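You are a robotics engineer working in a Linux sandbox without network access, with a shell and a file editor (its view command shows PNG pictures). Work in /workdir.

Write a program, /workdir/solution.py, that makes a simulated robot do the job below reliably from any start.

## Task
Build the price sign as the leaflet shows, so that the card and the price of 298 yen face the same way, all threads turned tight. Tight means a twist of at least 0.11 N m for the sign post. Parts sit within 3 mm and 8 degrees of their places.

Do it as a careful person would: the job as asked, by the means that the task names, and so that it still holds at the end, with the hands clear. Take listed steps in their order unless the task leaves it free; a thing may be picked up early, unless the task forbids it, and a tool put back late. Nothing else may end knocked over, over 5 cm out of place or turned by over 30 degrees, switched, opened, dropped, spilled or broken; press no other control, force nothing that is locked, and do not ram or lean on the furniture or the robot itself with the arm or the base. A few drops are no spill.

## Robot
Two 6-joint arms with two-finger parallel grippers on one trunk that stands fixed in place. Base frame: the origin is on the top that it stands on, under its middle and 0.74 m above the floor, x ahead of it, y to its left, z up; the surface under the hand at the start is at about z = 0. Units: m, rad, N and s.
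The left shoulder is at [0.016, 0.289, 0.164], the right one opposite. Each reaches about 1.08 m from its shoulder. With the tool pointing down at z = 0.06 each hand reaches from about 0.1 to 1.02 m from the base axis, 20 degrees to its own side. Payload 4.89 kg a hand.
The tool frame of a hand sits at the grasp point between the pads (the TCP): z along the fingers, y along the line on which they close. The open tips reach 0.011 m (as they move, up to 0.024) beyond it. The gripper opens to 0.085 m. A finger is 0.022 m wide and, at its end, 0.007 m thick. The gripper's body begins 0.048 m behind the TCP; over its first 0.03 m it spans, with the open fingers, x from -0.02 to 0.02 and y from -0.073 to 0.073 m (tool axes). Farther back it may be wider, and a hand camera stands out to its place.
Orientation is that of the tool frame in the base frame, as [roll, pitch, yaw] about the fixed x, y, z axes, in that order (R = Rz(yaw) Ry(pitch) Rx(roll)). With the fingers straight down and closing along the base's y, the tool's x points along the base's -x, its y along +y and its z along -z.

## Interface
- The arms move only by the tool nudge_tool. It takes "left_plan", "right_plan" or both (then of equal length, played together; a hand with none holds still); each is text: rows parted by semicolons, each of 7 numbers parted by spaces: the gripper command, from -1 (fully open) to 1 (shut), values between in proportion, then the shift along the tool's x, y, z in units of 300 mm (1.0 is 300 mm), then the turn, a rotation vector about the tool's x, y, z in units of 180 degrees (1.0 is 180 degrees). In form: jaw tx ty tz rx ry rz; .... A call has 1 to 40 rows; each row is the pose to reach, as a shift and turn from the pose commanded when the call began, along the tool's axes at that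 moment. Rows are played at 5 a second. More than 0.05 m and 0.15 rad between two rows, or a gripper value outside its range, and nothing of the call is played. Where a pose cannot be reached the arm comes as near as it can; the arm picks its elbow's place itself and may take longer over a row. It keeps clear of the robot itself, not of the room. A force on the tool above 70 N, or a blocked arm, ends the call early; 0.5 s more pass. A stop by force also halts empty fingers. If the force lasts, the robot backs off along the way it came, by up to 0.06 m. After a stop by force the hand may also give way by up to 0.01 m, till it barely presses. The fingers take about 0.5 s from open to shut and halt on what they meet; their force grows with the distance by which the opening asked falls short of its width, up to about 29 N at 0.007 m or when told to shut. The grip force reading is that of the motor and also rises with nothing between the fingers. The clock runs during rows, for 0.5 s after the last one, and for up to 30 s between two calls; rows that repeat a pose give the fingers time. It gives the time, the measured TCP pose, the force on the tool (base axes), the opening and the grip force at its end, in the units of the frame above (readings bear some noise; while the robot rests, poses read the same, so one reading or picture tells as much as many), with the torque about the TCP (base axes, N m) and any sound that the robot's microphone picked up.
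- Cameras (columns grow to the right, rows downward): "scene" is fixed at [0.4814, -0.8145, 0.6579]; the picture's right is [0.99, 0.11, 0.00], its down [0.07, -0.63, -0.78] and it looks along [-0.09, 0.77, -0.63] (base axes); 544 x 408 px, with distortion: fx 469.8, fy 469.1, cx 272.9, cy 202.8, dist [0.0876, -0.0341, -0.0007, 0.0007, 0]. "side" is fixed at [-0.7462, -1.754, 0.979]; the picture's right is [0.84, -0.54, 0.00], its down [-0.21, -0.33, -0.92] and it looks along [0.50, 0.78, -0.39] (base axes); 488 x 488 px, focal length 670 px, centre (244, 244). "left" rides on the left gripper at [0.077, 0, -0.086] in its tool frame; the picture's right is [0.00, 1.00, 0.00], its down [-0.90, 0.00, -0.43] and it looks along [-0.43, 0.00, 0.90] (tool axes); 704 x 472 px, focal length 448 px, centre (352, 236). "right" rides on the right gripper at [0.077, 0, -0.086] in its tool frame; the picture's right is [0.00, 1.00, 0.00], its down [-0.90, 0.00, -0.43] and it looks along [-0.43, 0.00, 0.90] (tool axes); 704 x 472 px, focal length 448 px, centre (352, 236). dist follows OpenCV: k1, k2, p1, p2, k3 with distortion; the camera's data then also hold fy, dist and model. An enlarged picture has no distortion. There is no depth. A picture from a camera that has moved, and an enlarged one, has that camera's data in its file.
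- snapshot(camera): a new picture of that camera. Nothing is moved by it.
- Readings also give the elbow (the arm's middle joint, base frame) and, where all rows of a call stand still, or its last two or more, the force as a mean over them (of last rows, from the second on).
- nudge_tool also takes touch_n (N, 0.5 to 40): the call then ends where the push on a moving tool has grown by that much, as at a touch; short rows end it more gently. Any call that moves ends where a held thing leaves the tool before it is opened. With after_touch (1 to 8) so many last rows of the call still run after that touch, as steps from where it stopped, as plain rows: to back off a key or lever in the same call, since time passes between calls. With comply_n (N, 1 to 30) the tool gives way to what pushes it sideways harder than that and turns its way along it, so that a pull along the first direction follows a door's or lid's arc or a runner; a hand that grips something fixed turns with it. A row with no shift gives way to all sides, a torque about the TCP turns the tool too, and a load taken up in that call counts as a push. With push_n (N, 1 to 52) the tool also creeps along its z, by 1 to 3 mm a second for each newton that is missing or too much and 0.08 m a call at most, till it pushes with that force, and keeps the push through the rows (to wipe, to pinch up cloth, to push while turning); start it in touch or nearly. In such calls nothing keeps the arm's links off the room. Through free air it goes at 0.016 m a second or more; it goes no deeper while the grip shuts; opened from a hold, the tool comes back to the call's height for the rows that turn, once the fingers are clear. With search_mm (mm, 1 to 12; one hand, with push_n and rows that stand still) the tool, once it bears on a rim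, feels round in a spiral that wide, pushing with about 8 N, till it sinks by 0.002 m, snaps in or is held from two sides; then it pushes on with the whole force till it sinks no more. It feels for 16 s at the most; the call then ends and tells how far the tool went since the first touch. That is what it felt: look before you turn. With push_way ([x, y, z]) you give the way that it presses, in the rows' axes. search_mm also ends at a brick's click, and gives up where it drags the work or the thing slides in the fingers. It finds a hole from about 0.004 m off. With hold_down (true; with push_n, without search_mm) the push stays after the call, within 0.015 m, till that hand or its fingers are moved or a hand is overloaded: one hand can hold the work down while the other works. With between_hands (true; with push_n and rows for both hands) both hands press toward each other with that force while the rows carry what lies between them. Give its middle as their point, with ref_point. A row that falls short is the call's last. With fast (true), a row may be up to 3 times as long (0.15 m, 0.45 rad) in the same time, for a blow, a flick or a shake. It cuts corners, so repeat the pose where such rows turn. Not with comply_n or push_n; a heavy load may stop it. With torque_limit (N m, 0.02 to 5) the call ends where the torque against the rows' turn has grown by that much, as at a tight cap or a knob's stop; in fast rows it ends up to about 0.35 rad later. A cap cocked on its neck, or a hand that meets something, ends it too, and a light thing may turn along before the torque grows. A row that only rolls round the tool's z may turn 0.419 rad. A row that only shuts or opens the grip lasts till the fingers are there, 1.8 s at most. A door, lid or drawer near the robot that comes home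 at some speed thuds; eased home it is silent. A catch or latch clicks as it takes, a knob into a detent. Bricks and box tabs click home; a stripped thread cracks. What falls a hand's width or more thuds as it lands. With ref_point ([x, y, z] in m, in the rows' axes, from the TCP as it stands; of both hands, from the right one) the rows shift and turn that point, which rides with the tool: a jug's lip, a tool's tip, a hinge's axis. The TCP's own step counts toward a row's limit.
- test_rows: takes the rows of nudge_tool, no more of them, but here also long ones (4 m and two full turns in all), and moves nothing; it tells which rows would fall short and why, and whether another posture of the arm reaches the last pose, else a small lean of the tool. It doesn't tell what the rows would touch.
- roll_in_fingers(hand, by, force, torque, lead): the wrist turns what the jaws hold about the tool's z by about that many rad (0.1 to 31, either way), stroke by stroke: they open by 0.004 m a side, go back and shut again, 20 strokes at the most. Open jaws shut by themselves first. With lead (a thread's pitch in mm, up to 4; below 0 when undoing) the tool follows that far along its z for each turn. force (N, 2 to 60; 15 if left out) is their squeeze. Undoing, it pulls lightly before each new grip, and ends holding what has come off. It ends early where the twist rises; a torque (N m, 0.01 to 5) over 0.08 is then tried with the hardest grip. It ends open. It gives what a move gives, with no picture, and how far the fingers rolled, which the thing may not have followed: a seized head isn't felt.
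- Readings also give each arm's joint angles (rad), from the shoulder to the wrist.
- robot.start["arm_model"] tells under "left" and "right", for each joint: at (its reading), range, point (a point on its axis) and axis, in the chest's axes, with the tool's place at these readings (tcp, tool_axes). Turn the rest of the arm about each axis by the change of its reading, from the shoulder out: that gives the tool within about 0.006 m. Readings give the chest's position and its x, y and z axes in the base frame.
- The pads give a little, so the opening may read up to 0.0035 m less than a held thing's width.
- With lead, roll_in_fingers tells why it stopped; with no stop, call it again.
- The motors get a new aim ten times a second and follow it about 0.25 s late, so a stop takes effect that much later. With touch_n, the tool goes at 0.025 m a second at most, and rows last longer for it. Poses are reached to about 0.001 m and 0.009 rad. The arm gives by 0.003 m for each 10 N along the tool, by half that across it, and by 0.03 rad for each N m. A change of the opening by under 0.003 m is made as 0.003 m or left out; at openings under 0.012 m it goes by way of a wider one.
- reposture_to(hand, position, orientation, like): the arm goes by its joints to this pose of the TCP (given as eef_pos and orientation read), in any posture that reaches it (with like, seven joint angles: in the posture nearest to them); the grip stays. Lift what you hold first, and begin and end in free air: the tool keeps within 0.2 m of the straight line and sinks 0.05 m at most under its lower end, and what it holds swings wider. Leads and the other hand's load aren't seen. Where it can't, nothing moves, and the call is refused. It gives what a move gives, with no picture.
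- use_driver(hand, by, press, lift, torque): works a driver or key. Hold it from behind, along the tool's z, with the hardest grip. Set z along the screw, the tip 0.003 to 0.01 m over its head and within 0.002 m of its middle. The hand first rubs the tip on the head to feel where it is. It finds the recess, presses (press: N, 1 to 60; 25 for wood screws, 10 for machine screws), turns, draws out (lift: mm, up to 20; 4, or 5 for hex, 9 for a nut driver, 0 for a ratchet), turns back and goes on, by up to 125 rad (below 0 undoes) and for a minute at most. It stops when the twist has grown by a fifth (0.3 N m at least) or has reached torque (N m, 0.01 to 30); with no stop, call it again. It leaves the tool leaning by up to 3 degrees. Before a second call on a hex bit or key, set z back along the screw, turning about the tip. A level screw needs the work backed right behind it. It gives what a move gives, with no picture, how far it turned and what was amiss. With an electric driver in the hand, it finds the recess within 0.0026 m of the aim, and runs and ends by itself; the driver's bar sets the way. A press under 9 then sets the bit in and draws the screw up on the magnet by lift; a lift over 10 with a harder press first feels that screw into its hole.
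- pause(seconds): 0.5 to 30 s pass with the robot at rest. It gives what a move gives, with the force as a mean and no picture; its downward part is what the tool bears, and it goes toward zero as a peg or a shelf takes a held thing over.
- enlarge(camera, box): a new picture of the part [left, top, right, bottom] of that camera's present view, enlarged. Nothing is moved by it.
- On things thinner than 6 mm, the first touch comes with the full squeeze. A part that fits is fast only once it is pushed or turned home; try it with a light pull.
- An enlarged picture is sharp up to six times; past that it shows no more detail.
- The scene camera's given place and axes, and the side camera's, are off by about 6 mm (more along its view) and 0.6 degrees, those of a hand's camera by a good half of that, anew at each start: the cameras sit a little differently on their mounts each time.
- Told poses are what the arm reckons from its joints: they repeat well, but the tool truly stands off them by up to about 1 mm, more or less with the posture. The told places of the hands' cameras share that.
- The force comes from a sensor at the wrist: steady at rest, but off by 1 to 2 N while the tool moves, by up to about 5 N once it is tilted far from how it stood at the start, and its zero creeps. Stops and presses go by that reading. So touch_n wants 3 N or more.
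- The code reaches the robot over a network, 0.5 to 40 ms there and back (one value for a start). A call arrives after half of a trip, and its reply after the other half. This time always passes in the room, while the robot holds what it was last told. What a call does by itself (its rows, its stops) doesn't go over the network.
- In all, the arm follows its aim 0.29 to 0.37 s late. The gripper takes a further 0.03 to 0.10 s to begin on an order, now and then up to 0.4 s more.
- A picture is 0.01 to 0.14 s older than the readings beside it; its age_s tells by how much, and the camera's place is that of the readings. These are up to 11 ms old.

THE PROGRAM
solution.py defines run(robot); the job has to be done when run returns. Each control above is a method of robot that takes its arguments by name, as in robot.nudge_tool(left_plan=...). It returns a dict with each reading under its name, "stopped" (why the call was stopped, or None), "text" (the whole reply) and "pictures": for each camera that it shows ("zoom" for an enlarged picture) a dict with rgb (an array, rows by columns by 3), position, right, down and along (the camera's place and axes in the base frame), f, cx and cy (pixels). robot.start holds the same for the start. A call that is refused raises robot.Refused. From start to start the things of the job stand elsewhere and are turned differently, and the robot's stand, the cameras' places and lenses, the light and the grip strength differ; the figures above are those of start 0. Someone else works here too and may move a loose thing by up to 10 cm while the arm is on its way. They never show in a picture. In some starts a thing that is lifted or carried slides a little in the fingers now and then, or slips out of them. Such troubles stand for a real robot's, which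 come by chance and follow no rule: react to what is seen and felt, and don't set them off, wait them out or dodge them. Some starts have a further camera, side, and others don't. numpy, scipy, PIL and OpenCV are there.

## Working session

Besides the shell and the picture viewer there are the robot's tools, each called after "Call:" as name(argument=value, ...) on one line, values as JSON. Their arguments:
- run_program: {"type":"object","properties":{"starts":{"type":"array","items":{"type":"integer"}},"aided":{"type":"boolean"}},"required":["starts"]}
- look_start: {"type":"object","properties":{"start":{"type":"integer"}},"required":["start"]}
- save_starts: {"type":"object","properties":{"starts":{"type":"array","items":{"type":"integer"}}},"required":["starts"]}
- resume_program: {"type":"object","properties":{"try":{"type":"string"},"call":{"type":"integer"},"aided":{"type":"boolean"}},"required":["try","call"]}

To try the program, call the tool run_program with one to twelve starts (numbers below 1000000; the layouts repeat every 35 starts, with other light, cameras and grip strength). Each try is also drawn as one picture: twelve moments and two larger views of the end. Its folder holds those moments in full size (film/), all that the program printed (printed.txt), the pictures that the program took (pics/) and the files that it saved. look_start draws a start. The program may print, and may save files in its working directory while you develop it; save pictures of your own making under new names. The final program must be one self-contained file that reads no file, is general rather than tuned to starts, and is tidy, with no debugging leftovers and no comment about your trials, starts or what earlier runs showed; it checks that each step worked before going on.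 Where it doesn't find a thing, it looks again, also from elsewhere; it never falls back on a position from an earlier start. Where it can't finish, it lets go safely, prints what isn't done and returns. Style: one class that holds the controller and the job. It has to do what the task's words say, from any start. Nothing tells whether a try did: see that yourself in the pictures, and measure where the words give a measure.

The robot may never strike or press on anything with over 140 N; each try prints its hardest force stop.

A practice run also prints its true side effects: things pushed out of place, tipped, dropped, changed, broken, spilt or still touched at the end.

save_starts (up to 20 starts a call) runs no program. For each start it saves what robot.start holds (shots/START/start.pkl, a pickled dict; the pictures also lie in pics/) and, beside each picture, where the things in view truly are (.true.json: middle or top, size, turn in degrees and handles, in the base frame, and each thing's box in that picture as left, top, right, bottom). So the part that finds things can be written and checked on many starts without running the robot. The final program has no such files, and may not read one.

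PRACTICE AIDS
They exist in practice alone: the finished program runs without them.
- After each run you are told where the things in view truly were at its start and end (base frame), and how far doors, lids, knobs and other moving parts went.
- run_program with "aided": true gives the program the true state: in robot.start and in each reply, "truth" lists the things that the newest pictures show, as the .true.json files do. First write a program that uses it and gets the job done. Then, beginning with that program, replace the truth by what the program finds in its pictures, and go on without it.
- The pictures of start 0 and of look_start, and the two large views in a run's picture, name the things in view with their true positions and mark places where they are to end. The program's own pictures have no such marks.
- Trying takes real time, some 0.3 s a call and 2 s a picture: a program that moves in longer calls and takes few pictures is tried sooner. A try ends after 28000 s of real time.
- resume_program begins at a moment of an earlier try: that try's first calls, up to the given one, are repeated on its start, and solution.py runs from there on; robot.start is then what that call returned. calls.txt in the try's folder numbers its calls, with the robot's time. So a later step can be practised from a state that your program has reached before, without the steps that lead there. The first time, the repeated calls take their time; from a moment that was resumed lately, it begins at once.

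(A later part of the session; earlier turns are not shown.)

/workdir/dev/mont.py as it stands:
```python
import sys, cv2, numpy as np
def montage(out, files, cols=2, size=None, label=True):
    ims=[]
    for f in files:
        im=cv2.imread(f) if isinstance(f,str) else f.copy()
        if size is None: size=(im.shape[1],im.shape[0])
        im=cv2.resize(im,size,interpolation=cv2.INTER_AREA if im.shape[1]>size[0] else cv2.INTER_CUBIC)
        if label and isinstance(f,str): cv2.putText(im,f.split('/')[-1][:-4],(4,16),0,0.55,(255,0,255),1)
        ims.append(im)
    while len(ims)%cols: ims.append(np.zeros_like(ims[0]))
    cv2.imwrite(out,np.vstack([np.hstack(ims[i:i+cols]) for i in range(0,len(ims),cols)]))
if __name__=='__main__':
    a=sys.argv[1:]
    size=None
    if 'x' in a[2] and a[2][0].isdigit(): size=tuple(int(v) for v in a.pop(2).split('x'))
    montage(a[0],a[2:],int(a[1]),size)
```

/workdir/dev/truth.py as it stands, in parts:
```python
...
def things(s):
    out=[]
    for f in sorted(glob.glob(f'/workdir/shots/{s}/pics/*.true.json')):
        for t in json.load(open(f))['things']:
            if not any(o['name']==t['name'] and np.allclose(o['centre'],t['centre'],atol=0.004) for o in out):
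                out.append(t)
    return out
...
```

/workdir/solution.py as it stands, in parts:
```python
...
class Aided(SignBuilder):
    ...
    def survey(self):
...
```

View /workdir/start0/pics/000_scene.png

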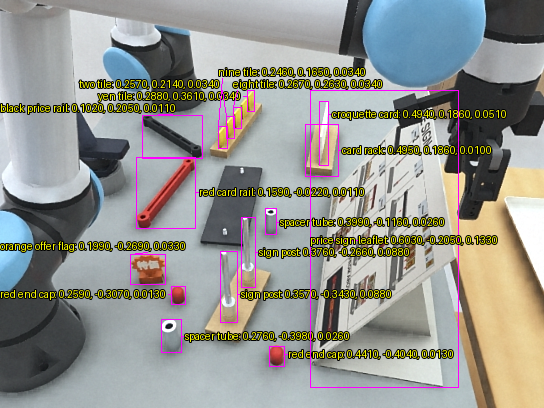

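```bash
cd /workdir/runs/016_start4; python3 ../../dev/mont.py ../../dev/m1.png 3 640x429 v000_survey.png v003_survey.png v004_survey.png v005_survey.png v006_survey.png v009_survey.png v010_survey.png v011_survey.png v001_fingA.png; cd ../013_start2; ls | grep png | tail -50 | tr '\n' ' '
```

```text
v060_tileyen_after.png v061_tube_look.png v062_tube_look.png v063_tube_held.png v064_tube_heldz.png v065_tube_above.png v066_tube_in.png v067_tube_after.png v068_tube_look.png v069_tube_look.png v070_tube_held.png v071_tube_heldz.png v072_tube_above.png v073_tube_in.png v074_tube_after.png v075_redrail_look.png v076_redrail_look.png v077_redrail_held.png v078_redrail_heldz.png v079_redrail_above.png v080_redrail_in.png v081_redrail_after.png v082_cap_look.png v083_cap_look.png v084_cap_held.png v085_cap_heldz.png v086_cap_above.png v087_cap_in.png v088_cap_after.png v089_cap_look.png v090_cap_look.png v091_cap_held.png v092_cap_heldz.png v093_cap_above.png v094_cap_in.png v095_cap_after.png v096_card_look.png v097_card_look.png v098_card_held.png v099_card_heldz.png v100_card_above.png v101_card_in.png v102_card_after.png v103_flag_look.png v104_flag_look.png v105_flag_held.png v106_flag_heldz.png v107_flag_above.png v108_flag_in.png v109_flag_after.png 
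```

View /workdir/dev/m1.png

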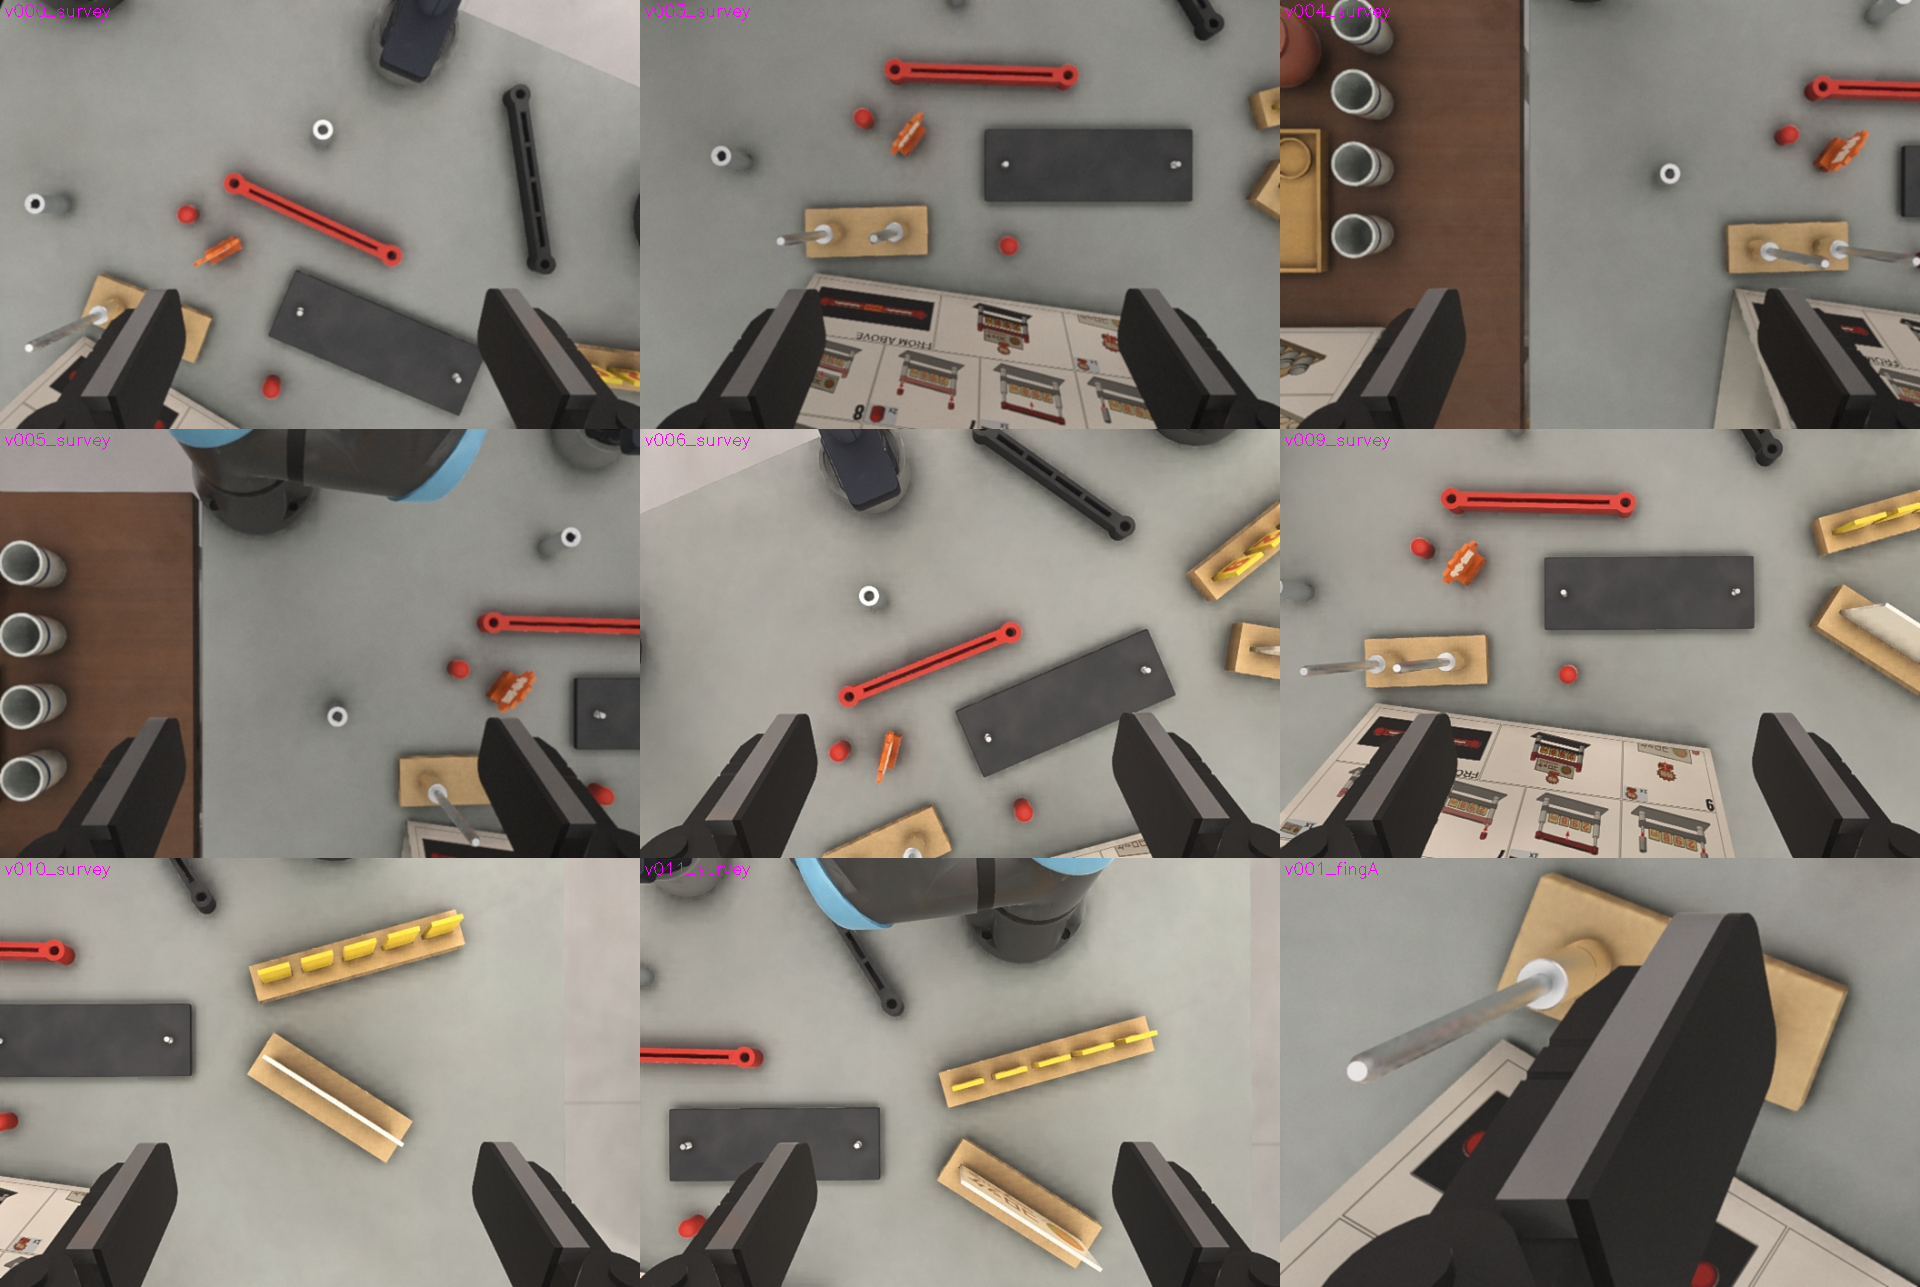

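```bash
cd /workdir/runs/013_start2; python3 ../../dev/mont.py ../../dev/m1.png 4 500x335 v012_post_look.png v013_post_look.png v014_post_held.png v018_post_after.png v026_blackrail_look.png v027_blackrail_look.png v028_blackrail_held.png v032_blackrail_after.png v040_tile9_look.png v041_tile9_look.png v042_tile9_held.png v046_tile9_after.png v061_tube_look.png v062_tube_look.png v063_tube_held.png v067_tube_after.png;  python3 ../../dev/mont.py ../../dev/m2.png 4 500x335 v075_redrail_look.png v076_redrail_look.png v077_redrail_held.png v081_redrail_after.png v082_cap_look.png v083_cap_look.png v084_cap_held.png v088_cap_after.png v096_card_look.png v097_card_look.png v098_card_held.png v102_card_after.png v103_flag_look.png v104_flag_look.png v105_flag_held.png v108_flag_in.png
```

```text
(no output)
```

View /workdir/dev/m1.png

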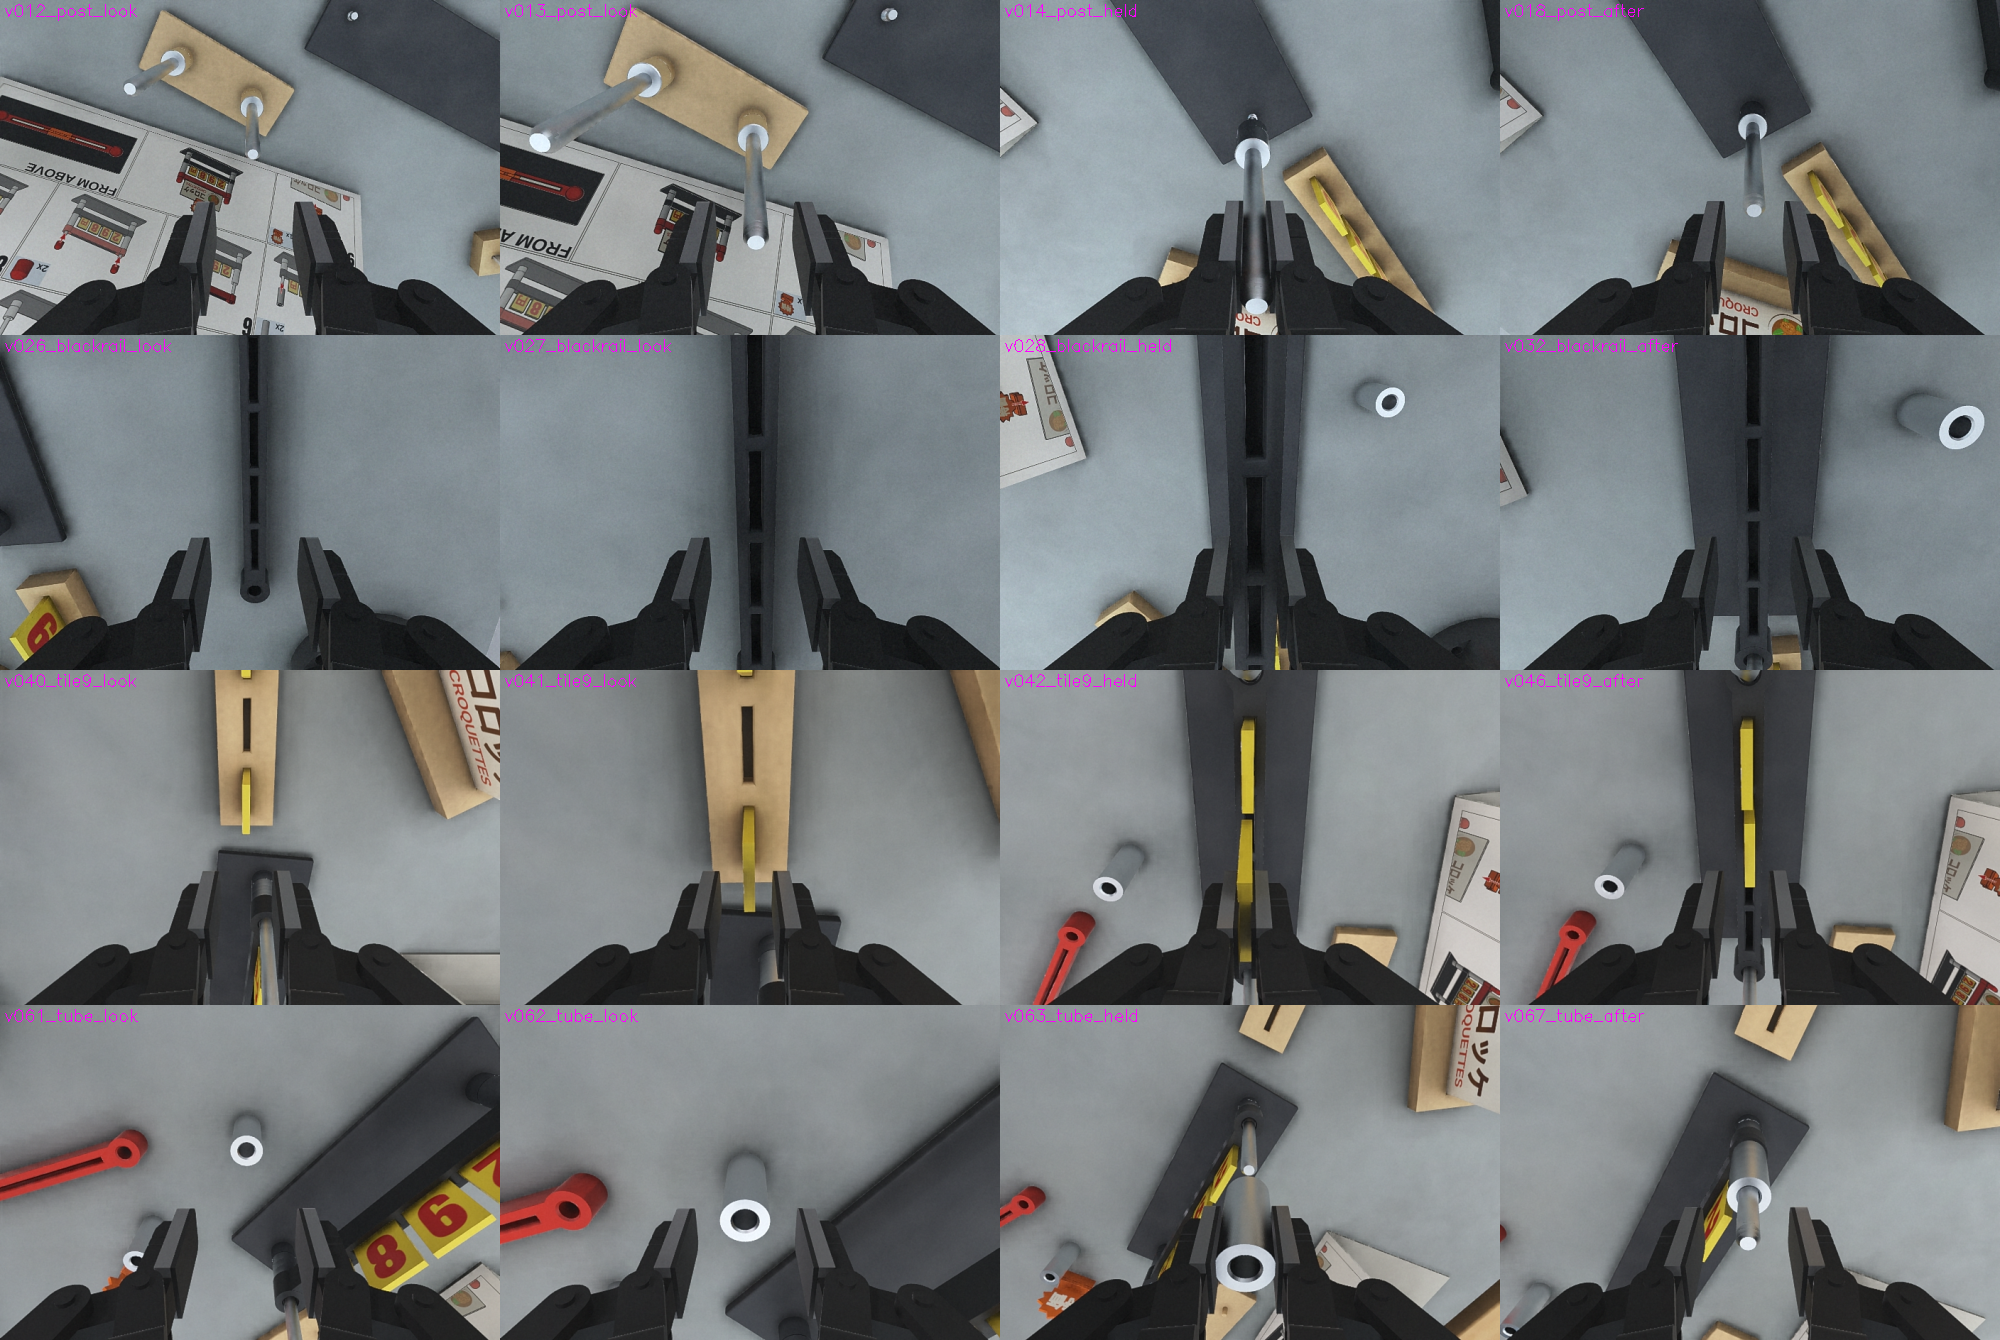

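View /workdir/dev/m2.png

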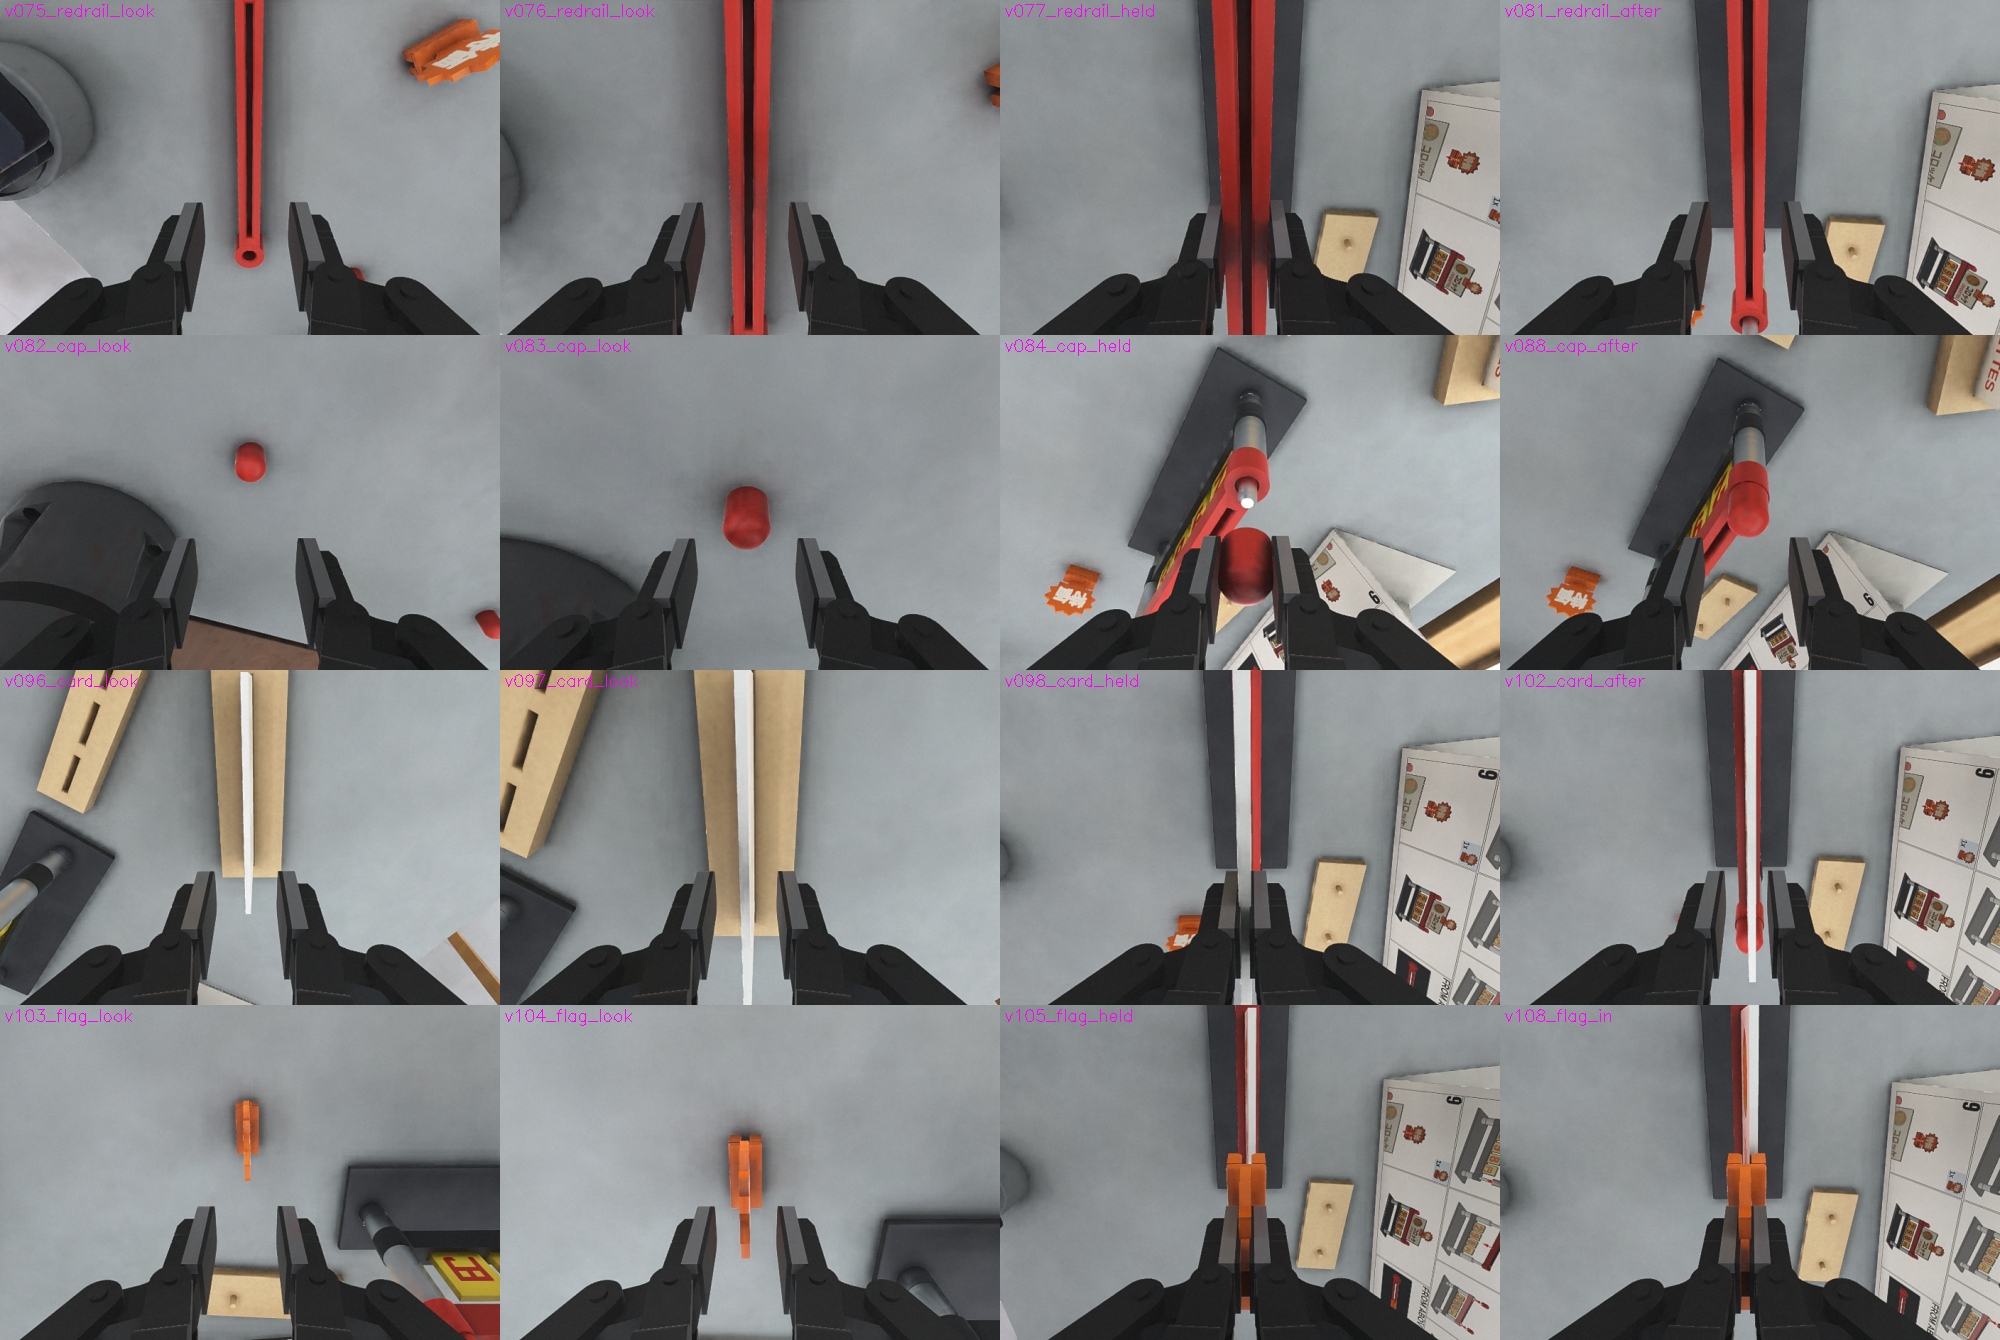

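```bash
cd /workdir; cat dev/truth.py; cat > dev/t1.py <<'E'
import sys,pickle,glob; sys.path[:0]=['/workdir','/workdir/dev']
from solution import *
from truth import things
np.set_printoptions(precision=3,suppress=True,linewidth=200)
for nm in ('price sign leaflet','tile rack','eight tile','card rack','peg block','orange offer flag'):
    A=np.array([[*t['centre'][:2],t['yaw']] for s in range(35) for t in things(s) if t['name']==nm]); 
    if len(A): print(nm,len(A),A.min(0),A.max(0))
print([ (round(t['centre'][0],2),round(t['centre'][1],2),round(t['yaw'])) for s in range(35) for t in things(s) if t['name']=='price sign leaflet'])
for d in sorted(glob.glob('runs/016_*')+glob.glob('runs/013_*')):
    out=[]
    for f in sorted(glob.glob(d+'/v*survey.png')):
        im=cv2.imread(f)[:,:,::-1].reshape(-1,3).astype(float); m=(im.min(1)>70)&(np.ptp(im,axis=1)<0.25*im.max(1)); c=np.median(im[m],0); out.append('%3.0f %.2f %.2f'%(c[1],c[0]/c[1],c[2]/c[1]))
    print(d[5:].ljust(12),' | '.join(out))
E
python3 dev/t1.py
```

```text
import json, glob, numpy as np
def things(s):
    out=[]
    for f in sorted(glob.glob(f'/workdir/shots/{s}/pics/*.true.json')):
        for t in json.load(open(f))['things']:
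            if not any(o['name']==t['name'] and np.allclose(o['centre'],t['centre'],atol=0.004) for o in out):
                out.append(t)
    return out
if __name__=='__main__':
    by={}
    for s in range(35):
        for t in things(s):
            by.setdefault(t['name'],[]).append((s,t))
    for n,l in by.items():
        c=np.array([t['centre'] for s,t in l]); y=np.array([t['yaw'] for s,t in l])
        print(n,len(l),'min',c.min(0),'max',c.max(0),'size',set(tuple(t['size']) for s,t in l), 'keys', set(k for s,t in l for k in t))
        print('   yaws',y.astype(int).tolist())
price sign leaflet 35 [  0.531  -0.322 -99.   ] [  0.654  -0.027 -81.   ]
eight tile 35 [   0.228    0.191 -108.   ] [  0.346   0.451 -66.   ]
card rack 23 [   0.401    0.17  -125.   ] [  0.542   0.42  -53.   ]
peg block 12 [   0.335   -0.414 -109.   ] [  0.472  -0.127 -66.   ]
orange offer flag 35 [   0.095   -0.6   -180.   ] [  0.457  -0.076 164.   ]
[(0.6, -0.2, -94), (0.53, -0.1, -88), (0.64, -0.07, -84), (0.61, -0.11, -92), (0.62, -0.04, -98), (0.63, -0.07, -88), (0.64, -0.1, -87), (0.63, -0.07, -94), (0.62, -0.17, -81), (0.59, -0.18, -94), (0.64, -0.2, -91), (0.65, -0.11, -88), (0.64, -0.26, -84), (0.64, -0.19, -96), (0.64, -0.19, -90), (0.64, -0.15, -86), (0.65, -0.29, -88), (0.59, -0.06, -98), (0.64, -0.14, -96), (0.65, -0.1, -89), (0.64, -0.2, -91), (0.63, -0.17, -99), (0.63, -0.2, -85), (0.64, -0.04, -87), (0.62, -0.23, -88), (0.65, -0.32, -89), (0.62, -0.11, -81), (0.64, -0.14, -86), (0.65, -0.25, -93), (0.64, -0.19, -83), (0.59, -0.09, -90), (0.63, -0.27, -93), (0.63, -0.03, -98), (0.6, -0.14, -92), (0.59, -0.09, -90)]
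013_start0   163 0.99 0.98 | 164 0.99 0.98 | 159 0.99 0.98 | 172 0.99 0.98 | 177 1.02 0.98 | 183 1.02 0.97 | 194 1.02 0.97 | 182 1.01 0.97
013_start1   135 1.00 0.94 | 135 0.99 0.93 | 136 1.00 0.94 | 145 1.00 0.94 | 128 0.98 0.95 | 127 0.98 0.94 | 147 0.99 0.95 | 124 0.98 0.94
013_start2   164 0.93 1.04 | 153 0.92 1.04 | 141 0.92 1.04 | 138 0.93 1.04 | 163 0.97 1.01 | 150 0.97 1.01 | 173 0.98 1.02 | 149 0.97 1.01
013_start3   159 0.96 0.99 | 166 0.96 0.99 | 176 0.95 0.99 | 162 0.96 0.99 | 155 1.05 0.94 | 181 1.05 0.94 | 172 1.06 0.95 | 158 1.05 0.94
016_start1   135 1.00 0.94 | 134 1.00 0.94 | 137 0.99 0.93 | 145 1.00 0.94 | 128 0.98 0.95 | 126 0.99 0.94 | 147 0.99 0.95 | 124 0.98 0.94
016_start10  138 0.98 1.00 | 127 0.97 0.99 | 152 0.97 0.99 | 137 0.97 0.99 | 133 0.99 0.98 | 128 1.00 0.98 | 128 1.00 0.98 | 141 1.00 0.99
016_start11  129 0.91 1.02 | 131 0.92 1.02 | 146 0.91 1.02 | 131 0.92 1.03 | 131 0.94 1.02 | 136 0.93 1.01 | 150 0.94 1.01 | 143 0.94 1.01
016_start12  119 0.98 1.02 | 132 0.98 1.02 | 138 0.99 1.01 | 122 0.98 1.02 | 113 0.88 1.05 | 115 0.89 1.05 | 125 0.90 1.06 | 126 0.90 1.06
016_start4   151 1.01 0.95 | 135 1.00 0.96 | 135 1.01 0.96 | 137 1.01 0.96 | 161 1.02 0.94 | 158 1.02 0.94 | 174 1.02 0.94 | 168 1.02 0.94
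016_start5   135 0.98 1.00 | 150 0.97 1.00 | 132 0.98 1.00 | 137 0.98 1.01 | 136 0.98 0.99 | 136 0.98 0.99 | 135 0.99 0.99 | 126 0.98 0.99
016_start6   123 0.94 0.96 | 118 0.95 0.97 | 127 0.94 0.96 | 127 0.94 0.96 | 124 0.94 0.99 | 125 0.94 1.00 | 139 0.96 1.01 | 142 0.95 1.00
016_start7   120 0.95 0.99 | 129 0.95 0.99 | 116 0.95 0.99 | 131 0.95 0.99 | 118 0.97 0.99 | 128 0.96 0.98 | 125 0.97 0.98 | 131 0.96 0.98
016_start8   129 0.98 0.91 | 126 0.98 0.90 | 123 0.98 0.91 | 122 0.98 0.91 | 147 1.00 0.90 | 146 0.99 0.90 | 151 1.00 0.90 | 149 1.01 0.91
016_start9   163 0.99 1.02 | 174 1.00 1.02 | 175 1.00 1.03 | 163 1.00 1.02 | 160 0.97 1.02 | 150 0.97 1.02 | 162 0.98 1.02 | 168 0.98 1.02
```

```bash
cd /workdir; cat > dev/t2.py <<'E'
import sys,pickle,glob,cv2,numpy as np; sys.path[:0]=['/workdir','/workdir/dev']
from mont import montage
def crop(f,c,h):
    im=cv2.imread(f); s=im.shape[1]/500; x,y=int(c[0]*s),int(c[1]*s); h=int(h*s)
    im=cv2.copyMakeBorder(im,200,200,200,200,0); return cv2.resize(im[200+y-h:200+y+h,200+x-h:200+x+h],(400,400),interpolation=cv2.INTER_CUBIC)
d='runs/013_start2/'
ims=[crop(d+'v075_redrail_look.png',(455,52),50),crop(d+'v084_cap_held.png',(72,255),40),crop(d+'v104_flag_look.png',(245,190),70),crop(d+'v106_flag_heldz.png',(245,150),130),crop(d+'v083_cap_look.png',(247,182),45),
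 crop(d+'v085_cap_heldz.png',(245,180),150),crop(d+'v064_tube_heldz.png',(245,180),150),crop(d+'v043_tile9_heldz.png',(245,150),150),crop(d+'v062_tube_look.png',(55,205),55),crop(d+'v015_post_heldz.png',(250,80),80)]
montage('dev/m1.png',ims,5)
E
python3 dev/t2.py; ls runs/00[4-9]* runs/01[01]* | head -80 | tr '\n' ' '
```

```text
runs/004_start0: black.pkl black.png black_r.pkl black_z1.pkl black_z1.png calls.txt cap.pkl cap.png cap_r.pkl cap_z5.pkl cap_z5.png card.pkl card.png card_r.pkl card_z1.pkl card_z1.png film film.png flag.pkl flag.png flag_r.pkl flag_z3.pkl flag_z3.png flagb.pkl flagb.png flagb_r.pkl flagb_z3.pkl flagb_z3.png foot.pkl foot.png foot_r.pkl foot_z1.pkl foot_z1.png pics posts.pkl posts.png posts_r.pkl posts_z1.pkl posts_z1.png poststop.pkl poststop.png poststop_r.pkl poststop_z5.pkl poststop_z5.png printed.txt red.pkl red.png red_r.pkl red_z1.pkl red_z1.png solution.py tiles.pkl tiles.png tiles_r.pkl tiles_z1.pkl tiles_z1.png tube.pkl tube.png tube_r.pkl tube_z4.pkl tube_z4.png  runs/005_start0: calls.txt f0.pkl f0.png f0_a.pkl f0_a.png f0_b.pkl f0_b.png f0_r.pkl f1.pkl f1.png f1_r.pkl f2.pkl f2.png f2_r.pkl f3.pkl f3.png 
```

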